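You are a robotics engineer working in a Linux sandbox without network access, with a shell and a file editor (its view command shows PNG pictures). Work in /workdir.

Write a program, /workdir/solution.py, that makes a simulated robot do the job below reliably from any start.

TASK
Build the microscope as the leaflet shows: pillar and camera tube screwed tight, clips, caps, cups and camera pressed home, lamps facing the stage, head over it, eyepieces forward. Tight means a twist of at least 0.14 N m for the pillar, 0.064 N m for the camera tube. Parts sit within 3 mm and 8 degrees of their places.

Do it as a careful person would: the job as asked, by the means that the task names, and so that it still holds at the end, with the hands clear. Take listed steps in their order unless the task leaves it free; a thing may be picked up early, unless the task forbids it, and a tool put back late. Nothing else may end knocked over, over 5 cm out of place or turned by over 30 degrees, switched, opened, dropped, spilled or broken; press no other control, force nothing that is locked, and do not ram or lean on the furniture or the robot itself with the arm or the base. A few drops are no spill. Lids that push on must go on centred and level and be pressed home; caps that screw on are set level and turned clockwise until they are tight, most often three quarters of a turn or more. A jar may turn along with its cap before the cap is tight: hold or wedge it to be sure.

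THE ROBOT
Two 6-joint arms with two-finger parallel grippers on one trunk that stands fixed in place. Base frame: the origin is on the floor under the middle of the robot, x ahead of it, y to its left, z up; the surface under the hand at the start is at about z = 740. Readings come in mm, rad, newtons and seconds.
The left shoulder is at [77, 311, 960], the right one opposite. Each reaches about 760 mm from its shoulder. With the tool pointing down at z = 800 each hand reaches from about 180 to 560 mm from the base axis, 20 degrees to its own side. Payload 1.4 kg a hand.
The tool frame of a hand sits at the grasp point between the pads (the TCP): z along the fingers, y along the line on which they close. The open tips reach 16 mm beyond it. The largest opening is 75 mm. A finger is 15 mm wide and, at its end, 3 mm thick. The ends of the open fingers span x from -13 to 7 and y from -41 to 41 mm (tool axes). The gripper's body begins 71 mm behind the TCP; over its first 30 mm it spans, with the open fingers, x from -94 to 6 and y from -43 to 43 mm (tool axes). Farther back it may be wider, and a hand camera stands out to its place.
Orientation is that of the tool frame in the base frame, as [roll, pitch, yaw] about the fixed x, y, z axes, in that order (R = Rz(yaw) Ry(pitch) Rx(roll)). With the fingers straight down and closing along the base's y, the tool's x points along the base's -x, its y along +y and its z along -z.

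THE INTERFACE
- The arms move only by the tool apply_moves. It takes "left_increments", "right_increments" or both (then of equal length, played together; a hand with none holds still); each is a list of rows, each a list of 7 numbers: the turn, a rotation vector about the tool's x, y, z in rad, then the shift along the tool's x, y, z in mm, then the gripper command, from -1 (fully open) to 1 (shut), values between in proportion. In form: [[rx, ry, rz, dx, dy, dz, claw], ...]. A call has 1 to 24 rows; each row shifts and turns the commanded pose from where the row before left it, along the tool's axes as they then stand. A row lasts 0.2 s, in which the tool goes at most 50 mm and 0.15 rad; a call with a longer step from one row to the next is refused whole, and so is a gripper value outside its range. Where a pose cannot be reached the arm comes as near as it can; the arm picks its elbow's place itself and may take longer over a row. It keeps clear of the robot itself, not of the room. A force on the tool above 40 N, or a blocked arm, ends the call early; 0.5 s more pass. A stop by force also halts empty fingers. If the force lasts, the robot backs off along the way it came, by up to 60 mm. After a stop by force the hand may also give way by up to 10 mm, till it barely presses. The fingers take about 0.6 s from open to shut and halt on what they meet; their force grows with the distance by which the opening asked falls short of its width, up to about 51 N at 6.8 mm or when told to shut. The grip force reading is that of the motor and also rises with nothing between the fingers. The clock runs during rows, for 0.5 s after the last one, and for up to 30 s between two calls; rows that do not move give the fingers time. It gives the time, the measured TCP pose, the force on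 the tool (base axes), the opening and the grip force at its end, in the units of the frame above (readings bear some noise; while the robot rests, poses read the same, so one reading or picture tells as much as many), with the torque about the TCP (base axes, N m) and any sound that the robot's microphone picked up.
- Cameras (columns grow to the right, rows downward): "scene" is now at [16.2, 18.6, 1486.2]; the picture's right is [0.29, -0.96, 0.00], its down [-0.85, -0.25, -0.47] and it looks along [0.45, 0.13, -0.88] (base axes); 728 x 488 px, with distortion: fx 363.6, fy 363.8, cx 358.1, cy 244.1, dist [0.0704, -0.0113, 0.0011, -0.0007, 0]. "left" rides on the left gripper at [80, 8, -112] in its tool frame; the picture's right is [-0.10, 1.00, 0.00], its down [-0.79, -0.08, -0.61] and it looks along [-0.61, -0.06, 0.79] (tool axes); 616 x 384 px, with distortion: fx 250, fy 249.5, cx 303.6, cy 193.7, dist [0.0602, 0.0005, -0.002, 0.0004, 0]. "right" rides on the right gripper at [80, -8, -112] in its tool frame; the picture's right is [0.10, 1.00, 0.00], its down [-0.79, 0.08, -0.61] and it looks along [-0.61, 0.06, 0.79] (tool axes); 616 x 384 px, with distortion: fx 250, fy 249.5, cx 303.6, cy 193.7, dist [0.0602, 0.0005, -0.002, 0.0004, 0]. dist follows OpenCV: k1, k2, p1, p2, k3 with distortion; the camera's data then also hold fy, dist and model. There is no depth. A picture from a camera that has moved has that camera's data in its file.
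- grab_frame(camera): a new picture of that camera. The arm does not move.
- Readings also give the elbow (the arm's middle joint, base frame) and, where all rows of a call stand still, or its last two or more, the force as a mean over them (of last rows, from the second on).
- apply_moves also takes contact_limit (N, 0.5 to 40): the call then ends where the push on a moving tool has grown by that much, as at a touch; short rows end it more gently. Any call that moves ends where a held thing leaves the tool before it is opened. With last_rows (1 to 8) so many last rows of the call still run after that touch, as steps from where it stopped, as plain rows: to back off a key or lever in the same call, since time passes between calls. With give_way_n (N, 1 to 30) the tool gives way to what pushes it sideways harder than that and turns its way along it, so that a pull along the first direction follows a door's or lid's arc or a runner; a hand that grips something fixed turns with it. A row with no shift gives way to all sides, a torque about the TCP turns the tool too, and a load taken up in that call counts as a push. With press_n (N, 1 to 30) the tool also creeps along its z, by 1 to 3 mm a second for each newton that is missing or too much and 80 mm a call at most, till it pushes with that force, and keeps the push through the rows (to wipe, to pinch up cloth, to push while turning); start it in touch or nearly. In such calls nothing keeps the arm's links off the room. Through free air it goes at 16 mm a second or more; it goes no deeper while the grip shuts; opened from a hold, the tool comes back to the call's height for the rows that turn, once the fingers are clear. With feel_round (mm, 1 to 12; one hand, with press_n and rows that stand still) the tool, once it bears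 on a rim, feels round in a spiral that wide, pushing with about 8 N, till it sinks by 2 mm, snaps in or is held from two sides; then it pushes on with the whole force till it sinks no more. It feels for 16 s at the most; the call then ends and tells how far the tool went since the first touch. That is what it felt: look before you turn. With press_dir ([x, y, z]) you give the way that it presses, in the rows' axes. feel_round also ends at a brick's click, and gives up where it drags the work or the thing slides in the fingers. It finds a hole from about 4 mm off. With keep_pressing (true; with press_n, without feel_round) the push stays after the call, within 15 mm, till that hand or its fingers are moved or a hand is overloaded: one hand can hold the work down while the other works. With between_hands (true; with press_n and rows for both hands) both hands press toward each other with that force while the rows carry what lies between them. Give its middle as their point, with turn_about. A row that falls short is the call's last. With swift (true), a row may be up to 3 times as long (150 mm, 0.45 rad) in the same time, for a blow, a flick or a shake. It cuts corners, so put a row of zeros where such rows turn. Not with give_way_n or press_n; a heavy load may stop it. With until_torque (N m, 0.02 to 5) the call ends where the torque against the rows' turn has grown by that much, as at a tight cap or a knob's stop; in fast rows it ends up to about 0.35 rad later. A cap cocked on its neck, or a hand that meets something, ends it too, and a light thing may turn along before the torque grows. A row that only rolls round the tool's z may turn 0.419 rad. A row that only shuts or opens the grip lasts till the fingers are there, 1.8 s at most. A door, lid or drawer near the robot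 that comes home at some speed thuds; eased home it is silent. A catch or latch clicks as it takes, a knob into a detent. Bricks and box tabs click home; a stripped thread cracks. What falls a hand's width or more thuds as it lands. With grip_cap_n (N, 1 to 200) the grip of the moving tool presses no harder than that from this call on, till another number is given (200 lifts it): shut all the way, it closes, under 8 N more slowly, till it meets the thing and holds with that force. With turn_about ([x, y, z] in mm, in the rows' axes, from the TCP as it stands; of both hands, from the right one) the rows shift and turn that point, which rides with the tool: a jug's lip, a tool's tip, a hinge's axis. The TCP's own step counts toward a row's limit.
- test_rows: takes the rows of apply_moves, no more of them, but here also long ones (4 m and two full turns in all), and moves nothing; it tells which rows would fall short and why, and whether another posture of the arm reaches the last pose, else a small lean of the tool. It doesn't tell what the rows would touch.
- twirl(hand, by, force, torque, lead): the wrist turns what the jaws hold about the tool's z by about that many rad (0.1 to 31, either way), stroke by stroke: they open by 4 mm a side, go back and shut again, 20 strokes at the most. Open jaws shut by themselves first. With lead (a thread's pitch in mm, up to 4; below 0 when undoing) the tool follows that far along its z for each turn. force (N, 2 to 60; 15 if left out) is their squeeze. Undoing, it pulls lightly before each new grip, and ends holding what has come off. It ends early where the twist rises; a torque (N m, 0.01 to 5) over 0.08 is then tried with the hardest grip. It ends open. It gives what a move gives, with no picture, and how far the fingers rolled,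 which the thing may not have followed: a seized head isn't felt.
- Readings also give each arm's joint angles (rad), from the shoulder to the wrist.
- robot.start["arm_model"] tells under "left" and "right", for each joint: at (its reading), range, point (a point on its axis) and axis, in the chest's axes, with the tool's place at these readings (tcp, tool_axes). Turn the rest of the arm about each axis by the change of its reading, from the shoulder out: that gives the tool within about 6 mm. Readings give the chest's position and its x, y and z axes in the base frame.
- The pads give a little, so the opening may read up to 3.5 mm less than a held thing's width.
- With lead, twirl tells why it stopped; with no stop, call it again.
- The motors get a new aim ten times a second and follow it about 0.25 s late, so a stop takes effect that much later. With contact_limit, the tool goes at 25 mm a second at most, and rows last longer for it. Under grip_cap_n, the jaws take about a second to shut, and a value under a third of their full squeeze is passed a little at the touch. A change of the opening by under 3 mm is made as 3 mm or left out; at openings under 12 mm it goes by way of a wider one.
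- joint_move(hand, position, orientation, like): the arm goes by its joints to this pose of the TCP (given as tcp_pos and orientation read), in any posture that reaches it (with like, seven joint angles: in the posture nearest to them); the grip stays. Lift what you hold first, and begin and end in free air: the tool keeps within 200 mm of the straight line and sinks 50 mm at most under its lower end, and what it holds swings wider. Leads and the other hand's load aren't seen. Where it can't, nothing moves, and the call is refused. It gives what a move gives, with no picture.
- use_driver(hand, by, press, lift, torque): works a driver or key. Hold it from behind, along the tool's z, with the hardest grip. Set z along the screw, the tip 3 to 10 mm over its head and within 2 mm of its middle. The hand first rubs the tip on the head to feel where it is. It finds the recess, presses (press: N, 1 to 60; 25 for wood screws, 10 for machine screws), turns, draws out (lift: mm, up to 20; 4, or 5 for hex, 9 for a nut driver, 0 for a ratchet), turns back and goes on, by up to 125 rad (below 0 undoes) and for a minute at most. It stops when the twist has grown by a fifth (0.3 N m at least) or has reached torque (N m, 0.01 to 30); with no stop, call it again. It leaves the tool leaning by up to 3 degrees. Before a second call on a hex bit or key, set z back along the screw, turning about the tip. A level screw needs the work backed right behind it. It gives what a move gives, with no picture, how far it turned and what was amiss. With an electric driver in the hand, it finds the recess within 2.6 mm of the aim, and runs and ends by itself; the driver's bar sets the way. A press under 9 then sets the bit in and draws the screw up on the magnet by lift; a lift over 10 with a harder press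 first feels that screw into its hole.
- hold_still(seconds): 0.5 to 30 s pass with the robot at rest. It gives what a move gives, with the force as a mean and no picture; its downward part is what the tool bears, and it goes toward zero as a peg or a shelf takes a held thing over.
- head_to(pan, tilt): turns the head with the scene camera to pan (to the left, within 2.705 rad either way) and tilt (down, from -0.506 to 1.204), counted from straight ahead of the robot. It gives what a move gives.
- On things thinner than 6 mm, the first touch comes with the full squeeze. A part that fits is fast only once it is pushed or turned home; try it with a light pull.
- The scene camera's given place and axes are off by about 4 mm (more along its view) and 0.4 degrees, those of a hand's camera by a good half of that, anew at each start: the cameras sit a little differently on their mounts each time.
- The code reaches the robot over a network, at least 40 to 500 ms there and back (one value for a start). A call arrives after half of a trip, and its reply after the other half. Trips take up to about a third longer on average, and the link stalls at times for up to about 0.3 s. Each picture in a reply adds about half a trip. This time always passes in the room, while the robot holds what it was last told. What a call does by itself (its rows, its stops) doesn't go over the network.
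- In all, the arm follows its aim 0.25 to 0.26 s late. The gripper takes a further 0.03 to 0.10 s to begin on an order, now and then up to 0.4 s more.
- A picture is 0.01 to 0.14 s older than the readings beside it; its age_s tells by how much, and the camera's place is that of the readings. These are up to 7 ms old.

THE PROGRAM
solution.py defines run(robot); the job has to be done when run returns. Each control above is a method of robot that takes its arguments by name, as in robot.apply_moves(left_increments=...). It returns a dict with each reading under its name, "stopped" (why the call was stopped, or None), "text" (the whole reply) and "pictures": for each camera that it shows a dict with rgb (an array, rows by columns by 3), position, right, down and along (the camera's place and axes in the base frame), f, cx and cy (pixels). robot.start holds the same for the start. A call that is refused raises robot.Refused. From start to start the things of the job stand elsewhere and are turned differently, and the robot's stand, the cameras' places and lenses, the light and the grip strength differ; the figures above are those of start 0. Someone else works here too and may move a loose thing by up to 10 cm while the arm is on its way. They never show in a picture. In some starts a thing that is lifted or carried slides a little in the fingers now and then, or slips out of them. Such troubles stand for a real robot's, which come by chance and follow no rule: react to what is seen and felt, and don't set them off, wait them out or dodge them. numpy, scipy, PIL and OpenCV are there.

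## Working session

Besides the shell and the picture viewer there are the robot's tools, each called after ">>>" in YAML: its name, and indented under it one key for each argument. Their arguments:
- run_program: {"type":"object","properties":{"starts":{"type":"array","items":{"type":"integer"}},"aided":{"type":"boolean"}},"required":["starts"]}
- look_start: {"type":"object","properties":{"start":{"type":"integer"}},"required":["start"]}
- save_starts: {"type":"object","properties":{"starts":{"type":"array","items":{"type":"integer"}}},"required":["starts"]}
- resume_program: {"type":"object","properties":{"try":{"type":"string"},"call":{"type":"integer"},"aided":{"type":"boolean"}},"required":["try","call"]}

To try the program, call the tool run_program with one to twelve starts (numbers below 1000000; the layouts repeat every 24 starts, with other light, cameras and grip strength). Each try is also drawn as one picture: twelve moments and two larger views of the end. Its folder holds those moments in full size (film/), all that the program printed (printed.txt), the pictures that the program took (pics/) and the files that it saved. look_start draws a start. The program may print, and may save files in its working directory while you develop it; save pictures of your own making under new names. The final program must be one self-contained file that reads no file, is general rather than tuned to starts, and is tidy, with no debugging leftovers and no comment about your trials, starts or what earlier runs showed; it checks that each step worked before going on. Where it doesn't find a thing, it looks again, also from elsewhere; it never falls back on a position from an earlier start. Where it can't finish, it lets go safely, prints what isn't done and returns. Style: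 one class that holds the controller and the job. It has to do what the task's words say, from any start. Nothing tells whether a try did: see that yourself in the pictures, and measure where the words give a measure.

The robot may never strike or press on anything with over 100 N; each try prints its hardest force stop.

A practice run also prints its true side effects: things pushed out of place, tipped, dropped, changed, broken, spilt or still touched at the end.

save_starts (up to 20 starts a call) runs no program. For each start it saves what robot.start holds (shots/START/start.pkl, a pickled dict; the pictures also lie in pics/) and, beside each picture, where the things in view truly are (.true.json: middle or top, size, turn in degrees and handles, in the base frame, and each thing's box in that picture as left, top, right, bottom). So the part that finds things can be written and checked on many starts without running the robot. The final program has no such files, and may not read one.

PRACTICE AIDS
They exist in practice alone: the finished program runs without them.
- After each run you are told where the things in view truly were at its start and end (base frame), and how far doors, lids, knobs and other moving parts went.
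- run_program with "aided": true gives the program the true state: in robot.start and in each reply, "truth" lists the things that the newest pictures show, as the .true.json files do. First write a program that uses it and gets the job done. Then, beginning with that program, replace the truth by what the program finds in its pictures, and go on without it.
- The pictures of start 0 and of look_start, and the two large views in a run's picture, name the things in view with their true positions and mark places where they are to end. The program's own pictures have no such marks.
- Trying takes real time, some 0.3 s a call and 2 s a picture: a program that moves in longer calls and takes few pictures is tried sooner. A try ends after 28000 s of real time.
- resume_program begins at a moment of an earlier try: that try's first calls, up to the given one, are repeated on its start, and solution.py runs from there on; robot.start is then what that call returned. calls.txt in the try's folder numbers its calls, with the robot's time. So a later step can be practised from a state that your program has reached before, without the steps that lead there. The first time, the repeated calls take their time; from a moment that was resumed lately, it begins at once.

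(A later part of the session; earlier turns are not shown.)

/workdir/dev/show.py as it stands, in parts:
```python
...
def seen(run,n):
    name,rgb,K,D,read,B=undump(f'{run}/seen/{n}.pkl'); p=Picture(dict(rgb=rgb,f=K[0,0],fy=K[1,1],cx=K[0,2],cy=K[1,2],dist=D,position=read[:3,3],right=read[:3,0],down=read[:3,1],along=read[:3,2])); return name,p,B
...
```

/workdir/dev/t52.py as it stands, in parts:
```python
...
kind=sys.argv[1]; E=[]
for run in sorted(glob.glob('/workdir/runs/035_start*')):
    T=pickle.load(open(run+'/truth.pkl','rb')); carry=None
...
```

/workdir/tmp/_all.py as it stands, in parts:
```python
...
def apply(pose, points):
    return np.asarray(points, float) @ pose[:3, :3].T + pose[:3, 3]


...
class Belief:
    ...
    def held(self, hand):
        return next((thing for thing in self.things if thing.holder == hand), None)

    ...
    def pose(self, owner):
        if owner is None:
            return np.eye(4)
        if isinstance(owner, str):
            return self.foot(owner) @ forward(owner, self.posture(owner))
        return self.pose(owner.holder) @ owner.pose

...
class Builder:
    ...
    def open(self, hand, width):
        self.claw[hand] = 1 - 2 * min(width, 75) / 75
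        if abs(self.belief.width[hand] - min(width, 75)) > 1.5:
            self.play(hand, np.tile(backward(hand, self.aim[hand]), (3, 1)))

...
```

```bash
cd /workdir; for r in 4 5 9 10 11 14 15 19 20 21 22 23; do echo "== $r"; grep -E "plan clip|confirm clip|grasp clip|stroke clip|DONE clip|FAILED clip|MOVED clip" runs/035_start$r/log.txt | awk '{printf "%s | ", $0} END {print ""}' | sed -e 's/confirm clip/cf/g; s/grasp clip/gr/g; s/plan clip/pl/g; s/stroke clip/st/g; s/\[[^]]*|[^]]*\]//g; s/~\[[^]]*\]//g; s/MOVED clip/MV/g' | cut -c1-900; done
```

```text
== 4
304 pl 8.86 ((left 15.19) (left 59.98)) | 315 gr  9.30 10.80 | 327 pl 4.95 ((left 59.97)) | 343 gr  9.50 10.80 | 345 MV 0.38 0.75 39.99  | 411 cf 0.00 [0. 0. 0.] tilt 0.00 yaw 7.56 | 414 cf 0.71 [-0.5 -0.1  0.2] tilt 1.90 yaw -22.87 | 414 st left 22.87 22.87 53.29 [ 0.   0.  11.7] | 435 st left 23.10 17.32 52.59 [ 0.   0.  11.7] | 446 gr  9.50 10.80 | 451 cf 0.49 [ 0.4 -0.  -0.4] tilt 0.63 yaw -2.56 | 451 == DONE clip  | 451 pl 9.96 ((left 30.09) (left 59.97)) | 470 gr  9.30 10.80 | 482 pl 5.00 ((left 59.97)) | 501 gr  9.50 10.80 | 503 MV 0.16 0.63 33.14  | 566 cf 0.65 [ 0.6  0.5 -0.6] tilt 1.76 yaw -27.53 | 566 st left 27.53 27.53 52.45 [-0.   0.   9.5] | 582 gr  9.50 10.80 | 587 cf 0.61 [ 1.   0.6 -0.6] tilt 2.10 yaw 7.06  t2/0 y-161.0 z765.0 | 587 st left -7.06 -7.06 51.82 [0.  0.  9.5] | 607 gr  9.30 10.80 | 612 cf 0.73 [ 1.2  0.4 -0.5] tilt 2.57 yaw -0.19  t3/0 y-178.0 z764.0 | 612 
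== 5
177 pl 9.55 ((left 15.19) (left 59.98)) | 195 gr  0.00 10.80 | 220 pl 6.30 ((left 59.95)) | 237 gr  0.00 10.80 | 262 pl 8.20 ((left 59.93)) | 280 gr  9.40 10.80 | 417 cf 0.82 [0.2 0.  0. ] tilt 1.10 yaw -73.91  t1/0 y-174.0 z765.0 | 417 st left 73.91 73.91 38.29 [-0.  -0.   9.5] | 431 gr  9.70 10.80 | 436 cf 0.63 [-0.1  0.   0.1] tilt 0.74 yaw -6.73  t1/0 y-106.0 z765.0 | 436 st left 6.73 6.73 37.48 [-0.   0.   9.5] | 454 gr  9.40 10.80 | 459 cf 0.62 [-0.1 -0.1 -0. ] tilt 0.72 yaw -2.07  t1/0 y-101.0 z764.0 | 459 == DONE clip  | 459 pl 13.99 ((left 42.55) (left 59.95)) | 473 gr  0.00 1.00 | 489 pl 5.03 ((left 59.95)) | 509 pl 8.20 ((left 59.95)) | 524 gr  9.70 10.80 | 526 MV 0.37 0.75 38.46  | 547 cf 0.74 [ 0.6  0.4 -0.3] tilt 2.44 yaw -43.75  t2/0 y-132.0 z765.0 | 547 st left 43.75 43.75 39.37 [-0.  -0.   9.5] | 561 gr  9.50 10.80 | 566 cf 0.65 [ 0.5  0.  -0.1] tilt 0.84 yaw -6.74  t1/0
== 9
193 pl 5.97 ((left 59.99)) | 211 gr  9.40 10.80 | 235 pl 8.00 ((left 44.99)) | 254 gr  9.40 10.80 | 555 pl 6.39 ((left 59.98)) | 578 pl 10.20 ((left 44.98)) | 596 gr  9.70 10.80 | 641 cf 0.47 [-0.3  0.  -0.1] tilt 0.77 yaw -175.33 | 641 st left 175.33 175.33 8.04 [-0.  -0.   9.5] | 652 gr  9.40 10.80 | 658 cf 0.74 [-0.4  0.1 -0.2] tilt 1.15 yaw -1.80  t1/0 y-88.0 z765.0 | 658 == DONE clip  | 658 pl 15.47 ((left 37.57) (right 60.02)) | 665 MV 0.27 0.56 27.61  | 681 pl 17.45 ((left 35.05) (left 60.00)) | 709 pl inf () | 709 pl inf () | 709 pl inf () | 709 pl inf () | 709 pl inf () | 709 pl inf () | 709 == FAILED clip no hand reaches the clip and its seat | 
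== 10
188 pl 5.12 ((left 45.00)) | 201 gr  9.60 10.80 | 233 cf 0.60 [-0.1 -0.1  0.9] tilt 0.69 yaw -0.27  t1/0 y-92.0 z766.0 | 252 cf 0.61 [-0.2  0.1 -0.1] tilt 0.70 yaw -0.25  t1/0 y-92.0 z765.0 | 252 == DONE clip  | 252 pl 9.92 ((left 30.09) (right 45.02)) | 271 gr  9.30 10.80 | 286 pl 5.20 ((right 45.02)) | 306 gr  9.30 10.80 | 320 pl 4.87 ((right 59.97)) | 338 pl 8.09 ((right 44.99)) | 352 gr  9.30 10.80 | 367 pl 7.90 ((right 59.94)) | 385 gr  9.30 10.80 | 387 MV 0.12 0.75 40.61  | 400 pl 6.25 ((right 59.97)) | 414 gr  9.30 10.80 | 698 pl 7.00 ((right 59.94)) | 713 gr  9.30 10.80 | 771 cf 0.59 [ 0.2 -0.  -0.8] tilt 2.43 yaw -45.62 | 771 st left 45.62 45.62 28.49 [-0.  -0.   9.5] | 787 gr  9.60 10.80 | 792 cf 0.61 [ 0.5  0.1 -0.4] tilt 1.45 yaw -0.88  t1/0 y-92.0 z766.0 | 792 == DONE clip  | 
== 11
192 pl 6.16 ((left 59.97)) | 209 gr  9.40 10.80 | 211 MV 0.43 0.81 42.54  | 236 cf 0.75 [ 0.   0.1 -0.4] tilt 1.13 yaw -77.90  t1/0 y-152.0 z765.0 | 236 st left 77.90 77.90 30.58 [0.  0.  9.5] | 253 gr  9.50 10.80 | 258 cf 0.56 [-0.1  0.1 -0.2] tilt 0.10 yaw -10.07 | 258 st left 10.07 10.07 22.58 [0.  0.  9.5] | 278 gr  9.50 10.80 | 283 cf 0.56 [-0.   0.1 -0.2] tilt 0.22 yaw -4.53  t0/0 y-88.0 z764.0 | 283 == DONE clip  | 283 pl 11.32 ((left 2.45) (right 59.97)) | 293 gr  0.00 1.00 | 307 pl 6.04 ((right 59.97)) | 331 pl 9.53 ((right 59.96)) | 349 gr  9.40 10.80 | 397 cf 0.69 [ 0.1  0.1 -0.6] tilt 1.76 yaw -31.98  t2/0 y-114.0 z765.0 | 397 st left 31.98 31.98 28.39 [-0.   0.   9.5] | 411 gr  9.60 10.80 | 416 cf 0.61 [ 0.4  0.2 -0.3] tilt 1.21 yaw -1.58  t1/0 y-84.0 z766.0 | 416 == DONE clip  | 1265 == FAILED clip no hand can turn the clip | 1531 == FAILED clip no hand can turn the clip | 
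== 14
208 pl 8.08 ((right 2.45) (right 60.01)) | 224 gr  9.40 10.80 | 237 pl 4.42 ((right 60.01)) | 254 gr  9.70 10.80 | 256 MV 0.33 0.75 41.99  | 305 cf 0.76 [-0.   0.1 -0. ] tilt 0.31 yaw 0.53  t0/0 y-79.0 z765.0 | 305 == DONE clip  | 305 pl 14.22 ((left 42.55) (right 60.01)) | 326 gr  0.00 1.00 | 340 pl 4.44 ((right 60.01)) | 361 gr  9.70 10.80 | 392 cf 0.61 [ 0.  -0.1 -0.3] tilt 0.33 yaw -13.07  t0/0 y-103.0 z765.0 | 392 st left 13.07 13.07 30.30 [ 0.  -0.   9.5] | 406 gr  9.70 10.80 | 411 cf 0.62 [-0.1  0.1 -0.2] tilt 0.78 yaw -2.30  t1/0 y-92.0 z764.0 | 411 == DONE clip  | 
== 15
182 pl 7.90 ((left 2.45) (right 60.01)) | 192 gr  9.60 10.80 | 206 pl 4.24 ((right 60.01)) | 226 gr  9.60 10.80 | 228 MV 0.11 0.75 42.02  | 281 cf 0.68 [ 0.1 -0.5 -0.1] tilt 0.61 yaw 0.13  t1/0 y-70.0 z765.0 | 281 == DONE clip  | 281 pl 7.94 ((left 2.45) (right 60.02)) | 298 gr  9.60 10.80 | 309 pl 3.93 ((right 60.02)) | 329 gr  9.00 10.80 | 331 MV 0.10 0.77 43.71  | 814 pl inf () | 838 pl inf () | 841 pl inf () | 841 == FAILED clip no hand reaches the clip and its seat | 1653 == FAILED clip no hand can turn the clip | 
== 19
275 pl 6.61 ((right 15.19) (right 59.99)) | 289 gr  9.40 10.80 | 304 pl 2.62 ((right 59.99)) | 318 gr  9.20 10.80 | 344 pl 8.45 ((right 30.09) (left 45.02)) | 358 gr  9.40 10.80 | 373 pl 3.14 ((left 45.02)) | 393 gr  9.20 10.80 | 435 cf 0.57 [-0.2  0.  -0. ] tilt 0.66 yaw -1.59  t1/0 y-93.0 z765.0 | 435 == DONE clip  | 435 pl 10.22 ((left 35.05) (right 59.99)) | 447 gr  0.00 1.00 | 460 pl 4.67 ((right 59.99)) | 482 gr  9.40 10.80 | 484 MV 0.49 0.78 43.24  | 539 cf 0.71 [ 0.2 -0.5 -0.2] tilt 1.26 yaw -0.66  t1/0 y-92.0 z765.0 | 539 == DONE clip  | 
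== 20
370 pl 8.63 ((left 22.63) (right 59.99)) | 382 gr  9.40 10.80 | 395 pl 4.78 ((right 59.99)) | 415 gr  9.50 10.80 | 417 MV 0.56 0.77 42.61  | 450 cf 0.60 [0.4 0.5 0. ] tilt 0.65 yaw -29.27 | 450 st left 29.27 29.27 15.63 [ 0.  -0.   9.5] | 463 gr  9.40 10.80 | 468 cf 0.60 [-0.   0.5 -0.1] tilt 0.64 yaw 1.59  t1/0 y-72.0 z764.0 | 468 == DONE clip  | 468 pl 8.86 ((left 22.63) (right 59.99)) | 483 gr  9.50 10.80 | 495 pl 4.97 ((right 59.99)) | 515 gr  9.50 10.80 | 517 MV 0.52 0.79 43.04  | 562 cf 0.49 [ 0.4 -0.1 -0.6] tilt 1.67 yaw -84.34 | 562 st right 84.34 84.34 23.63 [ 0.  -0.   9.5] | 576 gr  9.50 10.80 | 581 cf 0.26 [ 0.4 -0.1 -0.6] tilt 1.67 yaw 0.09 | 584 cf 0.58 [ 0.4 -0.2 -0.4] tilt 1.34 yaw 47.95 | 584 st right -47.95 -47.95 21.77 [-0.  -0.   9.5] | 601 gr  9.50 10.80 | 606 cf 0.64 [ 0.6 -0.2 -0.3] tilt 1.64 yaw 4.34  t2/0 y-70.0 z765.0 | 606 == DONE clip  | 1344 == FAILED clip no
== 21
217 pl 6.81 ((left 2.45) (right 60.00)) | 231 gr  9.50 10.80 | 241 pl 2.76 ((right 60.00)) | 263 gr  9.50 10.80 | 265 MV 0.11 0.79 47.22  | 303 cf 0.68 [ 0.2 -0.1 -0.6] tilt 1.04 yaw 0.65  t1/0 y-95.0 z764.0 | 303 == DONE clip  | 303 pl 10.88 ((left 5.05) (right 45.01)) | 316 gr  0.50 1.00 | 328 pl 3.99 ((right 45.01)) | 349 gr  9.50 10.80 | 399 cf 0.57 [0.1 0.2 0.7] tilt 0.26 yaw 0.46  t0/0 y-95.0 z764.0 | 421 cf 0.65 [-0.1  0.2 -0.2] tilt 0.50 yaw 0.68  t0/0 y-95.0 z764.0 | 442 cf 0.63 [-0.1  0.1 -0.2] tilt 0.12 yaw 0.94  t0/0 y-95.0 z764.0 | 463 cf 0.60 [ 0.2  0.3 -0.5] tilt 0.35 yaw 0.95  t0/0 y-95.0 z764.0 | 483 cf 0.63 [-0.2  0.  -0.2] tilt 1.50 yaw 1.35  t2/0 y-95.0 z764.0 | 505 cf 0.68 [ 0.2  0.1 -0.3] tilt 1.62 yaw 0.03  t2/0 y-95.0 z764.0 | 524 cf 0.80 [-0.2 -0.  -0.8] tilt 0.28 yaw 0.26  t0/0 y-95.0 z764.0 | 542 cf 0.61 [-0.1 -0.1 -0. ] tilt 0.99 yaw 0.47  t1/0 y-95.0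 z764.0 |
== 22
240 pl 13.25 ((left 39.95) (right 2.45) (right 59.98)) | 254 gr  0.00 1.00 | 267 pl 6.57 ((right 2.45) (right 59.99)) | 281 gr  9.40 10.80 | 293 pl 2.68 ((right 59.98)) | 311 gr  9.50 10.80 | 313 MV 0.18 0.77 43.25  | 340 cf 0.66 [ 0.  -0.1 -0.2] tilt 1.23 yaw -0.91  t1/0 y-89.0 z765.0 | 340 == DONE clip  | 340 pl 16.65 ((left 45.05) (right 44.99)) | 362 gr  9.60 10.80 | 377 pl 6.40 ((right 44.99)) | 398 gr  9.60 10.80 | 483 cf 0.53 [ 0.3  0.1 -0. ] tilt 1.58 yaw 1.07 | 483 == DONE clip  | 
== 23
200 pl 6.02 ((left 59.98)) | 218 gr  9.50 10.80 | 248 cf 0.78 [-0.2 -0.2 -0.3] tilt 1.45 yaw -89.27  t1/0 y-174.0 z765.0 | 248 st left 89.27 89.27 14.88 [-0.  -0.   9.5] | 260 gr  9.60 10.80 | 265 cf 0.66 [-0.2 -0.1 -0.1] tilt 1.09 yaw 1.53  t1/0 y-85.0 z766.0 | 265 == DONE clip  | 265 pl 8.02 ((right 2.45) (right 60.03)) | 280 gr  9.50 10.80 | 294 pl 3.62 ((right 60.02)) | 310 gr  9.40 10.80 | 320 MV 0.54 0.70 41.56  | 378 MV 0.29 0.57 29.99  | 594 MV 0.03 0.71 39.54  | 606 pl 6.18 ((right 59.98)) | 624 gr  9.60 10.80 | 743 cf 0.73 [ 0.5 -0.  -0.3] tilt 2.03 yaw -59.87  t2/0 y-144.0 z765.0 | 743 st left 59.87 59.87 16.34 [0.  0.  9.5] | 759 gr  9.60 10.80 | 764 cf 0.65 [ 0.7 -0.1 -0.1] tilt 1.11 yaw 0.33  t1/0 y-86.0 z766.0 | 764 == DONE clip  | 
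```

```bash
cd /workdir; grep -hE "MOVED clip" runs/035_start*/log.txt | cut -c1-130; grep -n "def undump\|def seen\|def rundir" -A6 dev/show.py | head -40; sed -n 1,200p dev/pecks.py
```

```text
387 MOVED clip 0.12 0.75 40.61 [0.2 5.4 -0.3|2.5 0.4 -0.3]
211 MOVED clip 0.43 0.81 42.54 [0.5 -3.8 -3.1|-1.0 0.2 0.2]
256 MOVED clip 0.33 0.75 41.99 [-2.2 2.3 -1.3|2.1 -0.8 4.7]
228 MOVED clip 0.11 0.75 42.02 [-4.2 5.6 -1.2|2.5 -1.3 5.6]
331 MOVED clip 0.10 0.77 43.71 [-4.2 5.5 -1.4|3.5 0.2 4.4]
484 MOVED clip 0.49 0.78 43.24 [2.4 -1.8 1.3|-0.5 -1.7 -2.2]
417 MOVED clip 0.56 0.77 42.61 [-1.3 2.1 1.3|1.0 -0.0 0.9]
517 MOVED clip 0.52 0.79 43.04 [-1.9 1.8 0.9|1.0 -0.2 2.2]
265 MOVED clip 0.11 0.79 47.22 [-4.6 2.1 -2.6|1.3 1.3 1.8]
313 MOVED clip 0.18 0.77 43.25 [-2.8 -1.7 0.7|-0.5 -0.0 0.1]
320 MOVED clip 0.54 0.70 41.56 [-0.2 -0.5 -6.0|-1.1 0.4 -0.0]
378 MOVED clip 0.29 0.57 29.99 [0.1 -1.0 -6.9|-3.3 -0.6 0.4]
594 MOVED clip 0.03 0.71 39.54 [-0.2 -13.2 0.6|-3.7 0.5 0.8]
345 MOVED clip 0.38 0.75 39.99 [2.9 1.7 -2.5|-0.1 -0.8 2.0]
503 MOVED clip 0.16 0.63 33.14 [7.0 4.3 -2.7|-0.9 -0.3 4.4]
526 MOVED clip 0.37 0.75 38.46 [2.7 1.7 -1.8|-0.5 -0.6 3.7]
665 MOVED clip 0.27 0.56 27.61 [5.0 0.1 0.6|0.0 -0.4 3.1]
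5:def undump(f):
6-    u=pickle.Unpickler(open(f,'rb')); u.persistent_load=lambda k:SHAPES[k]; return u.load()
7:def seen(run,n):
8-    name,rgb,K,D,read,B=undump(f'{run}/seen/{n}.pkl'); p=Picture(dict(rgb=rgb,f=K[0,0],fy=K[1,1],cx=K[0,2],cy=K[1,2],dist=D,position=read[:3,3],right=read[:3,0],down=read[:3,1],along=read[:3,2])); return name,p,B
9:def rundir(a): return sorted(glob.glob('/workdir/runs/*'))[-1] if a=='-' else glob.glob('/workdir/runs/*'+a)[-1]
10-if __name__=='__main__':
11-    run=rundir(sys.argv[1]); ims=[]; S=int(os.environ.get('S',330))
12-    for a in sys.argv[2:]:
13-        n,_,k=a.partition(':'); name,p,B=seen(run,n); C=B.camera(name,p)[0]; sc=B.scene(); raw=k.endswith('!'); k=k.rstrip('!'); z=1
14-        if '*' in k: k,z=k.split('*'); z=float(z)
15-        if k:
"pecks.py RUN: pecks per entry and calls per step"
import sys,glob,re,collections
out=collections.defaultdict(list); calls=collections.defaultdict(list)
for d in sorted(glob.glob('/workdir/runs/%s_start*'%sys.argv[1])):
    kind=None;n=0;last=0;s=d.split('start')[1]
    for l in open(d+'/log.txt'):
        w=l.split()
        if len(w)<3: continue
        if w[1]=='plan': kind=w[2]
        if w[1] in('poised','rubbed'): n+=1
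        elif w[1] in('confirm','TROUBLE') and n: out[kind].append(str(n)+('T' if w[1]=='TROUBLE' else '')+('/'+s if n>3 else '')); n=0
        if w[1]=='==' and w[2] in('DONE','FAILED'): calls[w[3]].append(str(int(w[0])-last)+('F' if w[2]=='FAILED' else '')); last=int(w[0])
for k in calls: print(k,'| pecks',' '.join(out[k]),'| calls',' '.join(calls[k]))
```

```bash
cd /workdir/dev; cat show.py | sed -n 10,40p; sed -n '/^224 /,/^232 /p' ../runs/035_start15/log.txt | cut -c1-200; ls ../runs/035_start15/seen | sort -n | tr '\n' ' ' | cut -c1-600
```

```text
if __name__=='__main__':
    run=rundir(sys.argv[1]); ims=[]; S=int(os.environ.get('S',330))
    for a in sys.argv[2:]:
        n,_,k=a.partition(':'); name,p,B=seen(run,n); C=B.camera(name,p)[0]; sc=B.scene(); raw=k.endswith('!'); k=k.rstrip('!'); z=1
        if '*' in k: k,z=k.split('*'); z=float(z)
        if k:
            ts=[t for t in B.things if t.kind==k]; c=apply(B.pose(name),np.zeros(3)) if name in SIDE else C[:3,3]; t=min(ts,key=lambda t:np.linalg.norm(B.pose(t)[:3,3]-c))
            m=apply(inverse(C)@B.pose(t),t.shape.middle); u=p.project(m); r=z*(t.shape.radius+14)*p.lens[0,0]/m[2]; box=(u[0]-r,u[1]-r,u[0]+r,u[1]+r)
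            im=overlay(p,C,sc,[] if raw else range(len(B.things)),zoom=S/2/r,box=box,flip=name!='scene')
        else: im=overlay(p,C,sc,[] if raw else range(len(B.things)),zoom=1,flip=name!='scene')
        cv2.putText(im,n,(3,14),0,0.5,(0,255,255),1); ims.append(im)
    mont(ims,'/workdir/tmp/m.png',min(len(ims),int(os.environ.get('C',4))))
3.pkl 4.pkl 8.pkl 11.pkl 13.pkl 15.pkl 17.pkl 19.pkl 21.pkl 23.pkl 29.pkl 31.pkl 33.pkl 35.pkl 37.pkl 39.pkl 41.pkl 43.pkl 45.pkl 49.pkl 51.pkl 53.pkl 55.pkl 57.pkl 60.pkl 63.pkl 65.pkl 69.pkl 73.pkl 75.pkl 78.pkl 80.pkl 82.pkl 89.pkl 90.pkl 92.pkl 98.pkl 101.pkl 105.pkl 106.pkl 113.pkl 114.pkl 119.pkl 124.pkl 128.pkl 131.pkl 132.pkl 134.pkl 142.pkl 145.pkl 150.pkl 151.pkl 156.pkl 157.pkl 167.pkl 168.pkl 173.pkl 177.pkl 182.pkl 185.pkl 186.pkl 188.pkl 194.pkl 198.pkl 199.pkl 206.pkl 212.pkl 213.pkl 215.pkl 228.pkl 232.pkl 236.pkl 237.pkl 270.pkl 271.pkl 281.pkl 288.pkl 289.pkl 291.pkl 300.pkl 
```

```bash
cd /workdir/dev; awk '$1>=206 && $1<=282' ../runs/035_start15/log.txt | cut -c1-170 | grep -v -E "poised|dipped" | head -40; S=300 C=4 python show.py 035_start15 '215:clip!' '215:clip' '228:clip!' '228:clip' '232:clip!' '232:clip' '237:clip!' '237:clip'
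```

```text
206 review left (0.63) ~[-1.7 -3.1 -0.7] t90/90 y30.0 z745.0
206 plan clip 4.24 ((right 60.01))
212 review scene (0.54)
213 review right (0.74) ~[-1.6 -3.1 -0.8] t93/90 y30.0 z745.0
215 review right (0.78) ~[-1.8 -3.1 -0.8] t93/90 y30.0 z745.0
226 grasp clip [-0.4 0.2 -1.6|-0.4 0.1 0.1] 9.60 10.80
228 MOVED clip 0.11 0.75 42.02 [-4.2 5.6 -1.2|2.5 -1.3 5.6]
228 review right (0.78) ~[-1.8 -1.3 -6.7] t95/90 y-146.0 z773.0
228 held 0.78 9.60
232 review right (0.67 0.80) ~[-2.7  5.3 -1.1] t1/6 y-72.0 z789.0
232 held 0.67 9.60
237 watch ((0.72 0.79) (0.39 0.83)) [ 0.4 -2.1 11.1] ~[-2.4  4.8 -0.2] t0/6 y-72.0 z776.0
252 push 3 [-1.6 -1.1  8.1] [0.4 0.7 5.6]
253 push 1 [ 0.3 -3.2  6.5] [-8.2 -4.6  2.5]
269 push 3 [ 0.1 -1.7  3. ] [5.  0.9 4.5]
271 watch ((0.71 0.72) (0.28 0.84)) [ 0.2 -0.7  2.8] ~[-3.   5.9 -0.5] t0/9 y-71.0 z768.0
275 push 6.00 [ 1.   0.8 -0.5] [-4.6 -2.9  6.6]
276 push 9.00 [ 0.1  1.4 -0.7] [-2.1 -2.2 10. ]
277 push 12.00 [-1.6 -1.1 -1.8] [-1.3 -1.6 10.3]
278 push 4 [-1.6 -1.2 -1.3] [-6.7 -4.3  2.3]
281 confirm clip 0.68 [ 0.1 -0.5 -0.1] tilt 0.61 yaw 0.13 ~[-2.7  6.  -0.2] t1/0 y-70.0 z765.0
281 == DONE clip 
281 == SAVED clip clock 563 cpu 73 real 712
281 plan clip 7.94 ((left 2.45) (right 60.02))
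```

View /workdir/tmp/m.png

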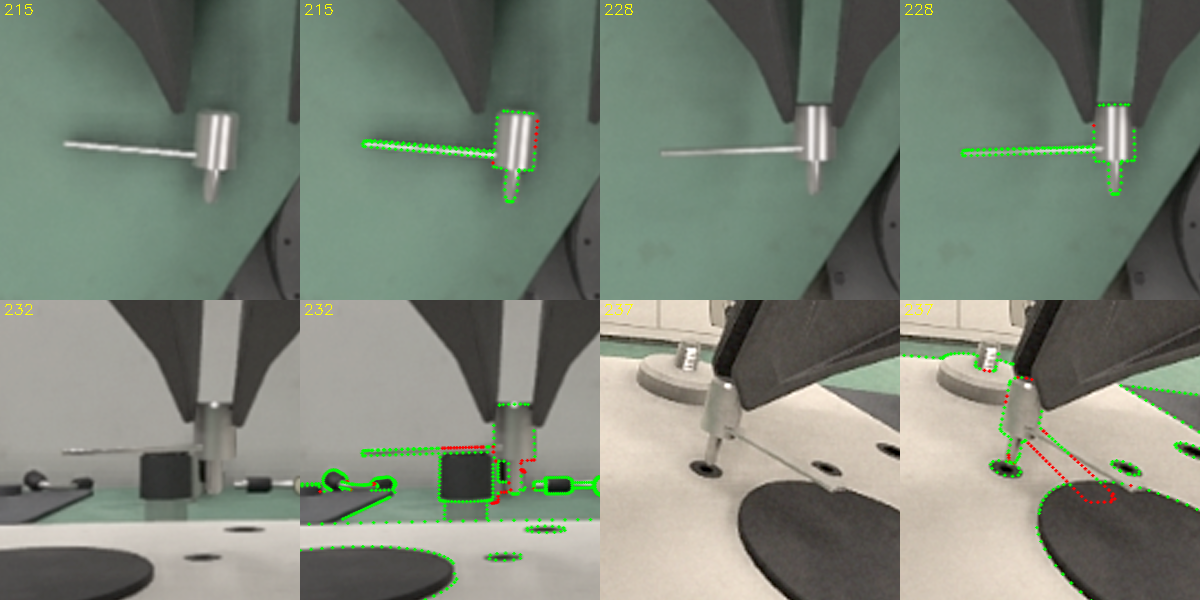

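```bash
cd /workdir/dev; cat > t53.py <<'EOF'
from show import *
import re
np.set_printoptions(precision=1,suppress=True,linewidth=200)
for run in sorted(glob.glob('/workdir/runs/035_start*')):
    L=open(run+'/log.txt').read().split('\n')
    for i,l in enumerate(L):
        if ' grasp clip' in l:
            n0=int(l.split()[0]); nxt=[m for m in L[i+1:i+5] if ' review ' in m and 'scene' not in m]
            if not nxt or int(nxt[0].split()[0])>n0+3: continue
            n=int(nxt[0].split()[0]); name,p,B=seen(run,n); part=B.held(name)
            if part is None: continue
            tool=B.pose(name)
            print(run[-7:],n,l.split()[-2],'pin@',part.pinched,'now',apply(part.pose,part.pinched),'axis',(part.pose[:3,2]*10).round(),'blade',(-part.pose[:3,1]*10).round(),'up',(tool[2,:3]*10).round(),l[l.index('['):l.index('|')],nxt[0].split('~')[-1])
EOF
python t53.py
```

```text
start10 203 9.60 pin@ [ 0.   0.  11.7] now [ 7.7  0.1 14. ] axis [ 7.  0. -7.] blade [ 2. 10.  2.] up [-7.  2. -7.] [-0.1 0.6 -0.7 [-0.7  2.4 -0.7] t91/89 y156.0 z769.0
start10 273 9.30 pin@ [-0.  -0.  11.7] now [ 5.8 -0.1 13.8] axis [-8.  0.  6.] blade [ 0. 10.  0.] up [-5. -0. -8.] [-0.2 1.0 -1.3 [ 1.4  3.7 -0.5] t91/90 y96.0 z766.0
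start10 308 9.30 pin@ [ 0.   0.  11.7] now [ 3.   0.1 15.2] axis [ 7. -0. -7.] blade [ -1. -10.  -1.] up [-7.  1. -7.] [-0.5 -1.1 -1.8 [-0.7 -1.6 -0.4] t93/90 y176.0 z768.0
start10 354 9.30 pin@ [-0.  -0.  11.7] now [ 2.3  0.1 17.2] axis [ 7. -0. -7.] blade [ -0. -10.  -0.] up [-8.  1. -7.] [-0.1 1.4 -2.3 [-0.6 -1.  -0.3] t94/90 y48.0 z768.0
start10 387 9.30 pin@ [-0.  -0.  11.7] now [ 0.9 -0.1 17.6] axis [-9. -0. -5.] blade [-0. 10.  0.] up [ 5. -0. -8.] [-1.6 -0.3 -2.9 [-0.6 -0.9 -0.3] t96/90 y0.0 z768.0
start10 416 9.30 pin@ [ 0.   0.  11.7] now [ 2.4 -0.1 18.8] axis [-9.  0. -5.] blade [ 0. 10.  0.] up [ 6. -0. -8.] [-1.6 1.8 -3.9 [-2.4 -1.5 -0.7] t94/90 y25.0 z769.0
start10 715 9.30 pin@ [-0.   0.  11.7] now [ 2.1 -0.  18.6] axis [-9.  0. -5.] blade [-0. 10.  0.] up [ 6. -0. -8.] [-0.7 1.6 -4.4 [-2.5 -0.9  0.1] t94/90 y28.0 z768.0
start11 211 9.40 pin@ [ 0.   0.  11.7] now [ 0.6  0.1 22.1] axis [-9.  0. -5.] blade [ 0. 10. -0.] up [ 5. -1. -8.] [1.8 1.1 -3.5 [-1.   0.6 -3.8] t94/88 y-156.0 z774.0
start11 295 0.00 pin@ [  0. -13.   3.] now [ 5.   0.  14.3] axis [  0. -10.  -0.] blade [-10.  -0.   0.] up [ -2.   1. -10.] [0.3 0.4 -0.7 [-2.   1.5  0.8] t98/98 y164.0 z772.0
start11 351 9.40 pin@ [ 0.  -0.  11.7] now [ 0.6 -0.1 16.4] axis [-9.  0. -5.] blade [ 0. 10.  0.] up [ 5. -0. -8.] [-0.1 -0.6 -3.1 [-2.3  1.7 -0.1] t93/90 y30.0 z764.0
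start14 226 9.40 pin@ [-0.  -0.   9.5] now [ 6.   0.  13.5] axis [-10.  -0.  -0.] blade [-0. 10. -0.] up [ -0.  -1. -10.] [-0.1 -0.9 -0.2 [-2.4  0.8 -1. ] t89/90 y161.0 z767.0
start14 256 9.70 pin@ [ 0.   0.  11.7] now [ 2.8 -0.1 18.3] axis [-9.  1. -5.] blade [ 1. 10.  0.] up [ 6. -0. -8.] [-1.2 0.8 -1.6 [-2.  -0.2 -4.3] t95/90 y-147.0 z771.0
start14 328 0.00 pin@ [ -0. -28.   3.] now [ 5.7 -0.  14.5] axis [  0. -10.   0.] blade [-7. -0.  7.] up [-7.  0. -7.] [-0.1 0.7 -1.9 [ 2.3  0.7 -0.7] t91/91 y-42.0 z766.0
start14 363 9.70 pin@ [-0.   0.  11.7] now [ 2.2 -0.2 16. ] axis [-9.  0. -5.] blade [ 0. 10.  0.] up [ 5. -1. -8.] [-1.0 -0.3 -2.1 [-2.   0.6 -2. ] t92/90 y-147.0 z769.0
start15 194 9.60 pin@ [-0.   0.   9.5] now [ 4.2 -0.1 14.4] axis [-10.  -0.  -0.] blade [-0. 10. -1.] up [  0.   1. -10.] [-0.1 -0.4 -0.5 [-4.6 -0.7 -1.8] t88/90 y-153.0 z772.0
start15 228 9.60 pin@ [ 0.  -0.  11.7] now [ 2.4  0.1 19.1] axis [-9.  1. -5.] blade [ 1. 10.  0.] up [ 6. -0. -8.] [-0.4 0.2 -1.6 [-1.8 -1.3 -6.7] t95/90 y-146.0 z773.0
start15 300 9.60 pin@ [ 0.  -0.   9.5] now [ 4.9 -0.1 13.4] axis [-10.  -0.  -0.] blade [-0. 10. -1.] up [  0.  -1. -10.] [-0.4 0.1 0.3 [-2.5 -2.2 -1.5] t92/90 y-137.0 z770.0
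start15 331 9.00 pin@ [ 0.  -0.  11.7] now [ 2.8 -0.3 20.6] axis [-9.  1. -5.] blade [ 1. 10.  0.] up [ 5. -1. -8.] [0.9 -1.0 -2.7 [-3.5 -1.  -1.3] t96/92 y-22.0 z767.0
start19 291 9.40 pin@ [ 0.   0.  11.7] now [ 4.9 -0.1 13.2] axis [-10.  -0.   2.] blade [-0. 10.  0.] up [ -2.  -1. -10.] [-0.3 0.0 -0.4 [-1.8  0.  -0.4] t91/90 y-132.0 z766.0
start19 320 9.20 pin@ [-0.   0.  11.7] now [ 3.6 -0.  18.8] axis [-9.  0. -5.] blade [ 0. 10.  0.] up [ 5. -0. -8.] [-1.3 -2.6 -3.5 [-1.7 -2.9  0.7] t94/90 y-179.0 z768.0
start19 360 9.40 pin@ [-0.   0.  11.7] now [ 5.1 -0.  12.8] axis [ 9.  0. -5.] blade [-0. 10.  0.] up [-5. -0. -9.] [0.7 -0.2 -0.5 [-5.9 -3.4 -6. ] t89/89 y115.0 z773.0
start19 395 9.20 pin@ [-0.  -0.  11.7] now [-0.  -0.1 18.1] axis [ 7.  0. -7.] blade [-0. 10.  0.] up [-7. -0. -7.] [2.9 -2.6 -0.9 [ 0.  -0.5  0.3] t91/89 y-135.0 z762.0
start19 449 0.00 pin@ [ -0. -13.   3.] now [ 5.7  0.  13.7] axis [  0. -10.  -0.] blade [-8. -0.  6.] up [-5.  0. -8.] [-0.0 -0.1 -0.7 [ 0.3  3.4 -0.6] t92/92 y35.0 z764.0
start19 484 9.40 pin@ [ 0.  -0.  11.7] now [ 2.5 -0.  18.3] axis [-9. -0. -5.] blade [-0. 10. -0.] up [ 5. -1. -8.] [-0.4 -0.8 -3.4 [-0.8 -0.9 -0.6] t94/91 y-134.0 z769.0
start20 384 9.40 pin@ [ 0.  -0.  11.7] now [ 5.3 -0.  14.1] axis [-9. -0.  4.] blade [-0. 10.  0.] up [-4. -1. -9.] [0.6 0.5 0.1 [ 3.9  2.8 -0. ] t93/90 y92.0 z766.0
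start20 417 9.50 pin@ [ 0.  -0.  11.7] now [ 2.7  0.  15.6] axis [-9.  0. -5.] blade [ 0. 10.  0.] up [ 6. -0. -8.] [-0.2 -0.9 -2.3 [-1.5  1.2 -1.3] t94/90 y-150.0 z771.0
start20 485 9.50 pin@ [-0.  -0.  11.7] now [ 2.8 -0.1 15. ] axis [-9. -0.  4.] blade [-0. 10. -0.] up [ -3.  -1. -10.] [2.5 -0.8 -0.7 [ 1.9  2.7 -0.3] t95/90 y19.0 z773.0
start20 517 9.50 pin@ [ 0.   0.  11.7] now [ 2.2 -0.1 15.4] axis [-9.  0. -5.] blade [ 0. 10.  0.] up [ 5. -0. -8.] [-0.1 -1.1 -2.0 [-1.4  1.1 -1.7] t94/90 y-138.0 z770.0
start21 233 9.50 pin@ [0.  0.  9.5] now [ 4.6 -0.  13.5] axis [-10.  -0.  -0.] blade [-0. 10. -1.] up [  0.  -1. -10.] [-0.9 0.2 -0.4 [ 0.5  0.7 -0.9] t90/90 y155.0 z767.0
start21 265 9.50 pin@ [-0.  -0.  11.7] now [ 1.1 -0.  19.7] axis [-9.  0. -5.] blade [ 0. 10.  0.] up [ 5. -0. -9.] [-0.9 -1.0 -1.9 [-1.7  0.4 -2.5] t93/90 y51.0 z765.0
start21 318 0.50 pin@ [  0. -13.   3.] now [ 5.1  0.  13.2] axis [  0. -10.  -0.] blade [-10.  -0.   1.] up [ -1.   0. -10.] [-0.2 0.4 -0.3 [-0.3  1.3 -0.6] t92/92 y-89.0 z773.0
start21 351 9.50 pin@ [ 0.  -0.  11.7] now [ 5.3 -0.1 15.1] axis [ 7. -0. -7.] blade [  2. -10.   2.] up [-7. -2. -7.] [-0.8 -0.5 -1.6 [-0.9  1.2 -0.4] t90/89 y-12.0 z765.0
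start22 256 0.00 pin@ [  0. -28.   3.] now [ 6.4  0.1 13.9] axis [-0. 10.  0.] blade [ 8.  0. -6.] up [-7. -0. -7.] [-0.4 -0.1 -0.5 [ 0.   3.  -0.2] t92/92 y146.0 z765.0
start22 283 9.40 pin@ [-0.   0.   9.5] now [ 6.2 -0.1 13.4] axis [-10.   0.  -0.] blade [ 0. 10.  0.] up [  0.  -0. -10.] [0.2 0.2 -0.4 [-0.4 -1.6 -1.1] t90/90 y146.0 z767.0
start22 313 9.50 pin@ [-0.   0.  11.7] now [ 3.9 -0.1 16.1] axis [-9.  0. -5.] blade [-0. 10.  0.] up [ 5. -0. -9.] [-1.1 0.3 -2.3 [-1.6 -5.3 -0.3] t88/90 y-176.0 z770.0
start22 364 9.60 pin@ [-0.   0.  11.7] now [ 4.5  0.  15.1] axis [ 7. -0. -7.] blade [  0. -10.   0.] up [-7.  1. -7.] [-2.4 -0.5 -1.4 [-2.5  0.7 -3. ] t91/90 y175.0 z769.0
start22 400 9.60 pin@ [ 0.  -0.  11.7] now [ 5.9 -0.  13.6] axis [ 7. -0. -7.] blade [  2. -10.   2.] up [-7. -2. -7.] [-0.9 -0.1 -1.1 [-2.5 -0.2  0.6] t91/90 y-115.0 z767.0
start23 220 9.50 pin@ [-0.   0.  11.7] now [ 2.6  0.1 15.1] axis [-9.  0. -5.] blade [ 0. 10.  0.] up [ 5. -0. -9.] [-0.3 0.4 -1.2 [-0.   1.8  1. ] t92/90 y159.0 z770.0
start23 282 9.50 pin@ [ 0.  -0.   9.5] now [ 5.3  0.  14. ] axis [-10.  -0.  -0.] blade [-0. 10.  0.] up [  0.  -0. -10.] [-0.5 0.1 -0.4 [-2.8 -0.1 -0.6] t91/90 y-94.0 z767.0
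start23 312 9.40 pin@ [-0.   0.  11.7] now [ 1.7 -0.1 18. ] axis [-9.  0. -5.] blade [-0. 10.  0.] up [ 5. -0. -9.] [-0.8 0.5 -3.5 [-3.5 -1.  -0.1] t91/90 y30.0 z768.0
start23 626 9.60 pin@ [-0.  -0.  11.7] now [-0.1  0.1 16.3] axis [-9.  0. -5.] blade [ 0. 10. -0.] up [ 5. -0. -8.] [-0.3 -1.2 -3.2 [-2.5 -1.6 -2.2] t92/91 y-174.0 z771.0
_start4 317 9.30 pin@ [ 0.  -0.  11.7] now [ 5.7 -0.1 13.9] axis [-10.   0.   3.] blade [-0. 10. -0.] up [ -3.  -1. -10.] [-0.5 -0.1 -0.7 [ 0.1  1.8 -0.8] t91/91 y-80.0 z771.0
_start4 345 9.50 pin@ [ 0.   0.  11.7] now [ 2.1  0.3 20.8] axis [-9.  0. -5.] blade [ 0. 10.  0.] up [ 5. -0. -8.] [0.3 0.8 -2.7 [-0.9 -0.3 -4.6] t93/90 y118.0 z769.0
_start4 472 9.30 pin@ [-0.  -0.  11.7] now [ 2.5  0.1 15. ] axis [ 9. -0. -5.] blade [  0. -10.   1.] up [-5.  1. -9.] [-1.7 0.2 -0.8 [-2.1  2.3 -0.5] t88/66 y-57.0 z771.0
_start4 503 9.50 pin@ [ 0.  -0.  11.7] now [ 2.2  0.5 20.9] axis [-9.  1. -5.] blade [ 1. 10.  0.] up [ 5. -0. -8.] [0.5 1.4 -2.0 [-0.5 -0.9 -9. ] t94/90 y124.0 z771.0
_start5 282 9.40 pin@ [ 0.   0.  11.7] now [ 3.5  0.1 15.4] axis [-9.  0. -5.] blade [ 0. 10.  0.] up [ 5. -1. -9.] [-0.5 -0.5 -1.6 [-3.6  2.3  2.7] t91/90 y70.0 z767.0
_start5 475 0.00 pin@ [  0. -13.   3.] now [ 5.6  0.  13.3] axis [  0. -10.  -0.] blade [-7. -0.  7.] up [-7.  0. -8.] [0.1 -0.7 -0.6 [ 0.2  3.2 -0.6] t91/91 y4.0 z766.0
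_start5 526 9.70 pin@ [ 0.   0.  11.7] now [ 0.2  0.2 20.2] axis [-9.  1. -5.] blade [ 1. 10.  0.] up [ 5. -0. -8.] [-1.0 2.2 -3.9 [-0.7 -1.5 -5.3] t93/90 y118.0 z771.0
_start9 256 9.40 pin@ [-0.  -0.  11.7] now [ 2.8  0.  15.6] axis [ 7.  0. -7.] blade [  0. -10.   0.] up [-7.  1. -7.] [-0.7 0.9 -1.6 [ 0.2  2.5 -0. ] t89/91 y4.0 z770.0
_start9 598 9.70 pin@ [-0.   0.  11.7] now [ 1.9  0.1 15.8] axis [ 7. -0. -7.] blade [ -1. -10.  -1.] up [-7.  0. -7.] [-0.8 -0.9 -0.9 [ 0.   1.1 -0.7] t93/89 y15.0 z769.0
```

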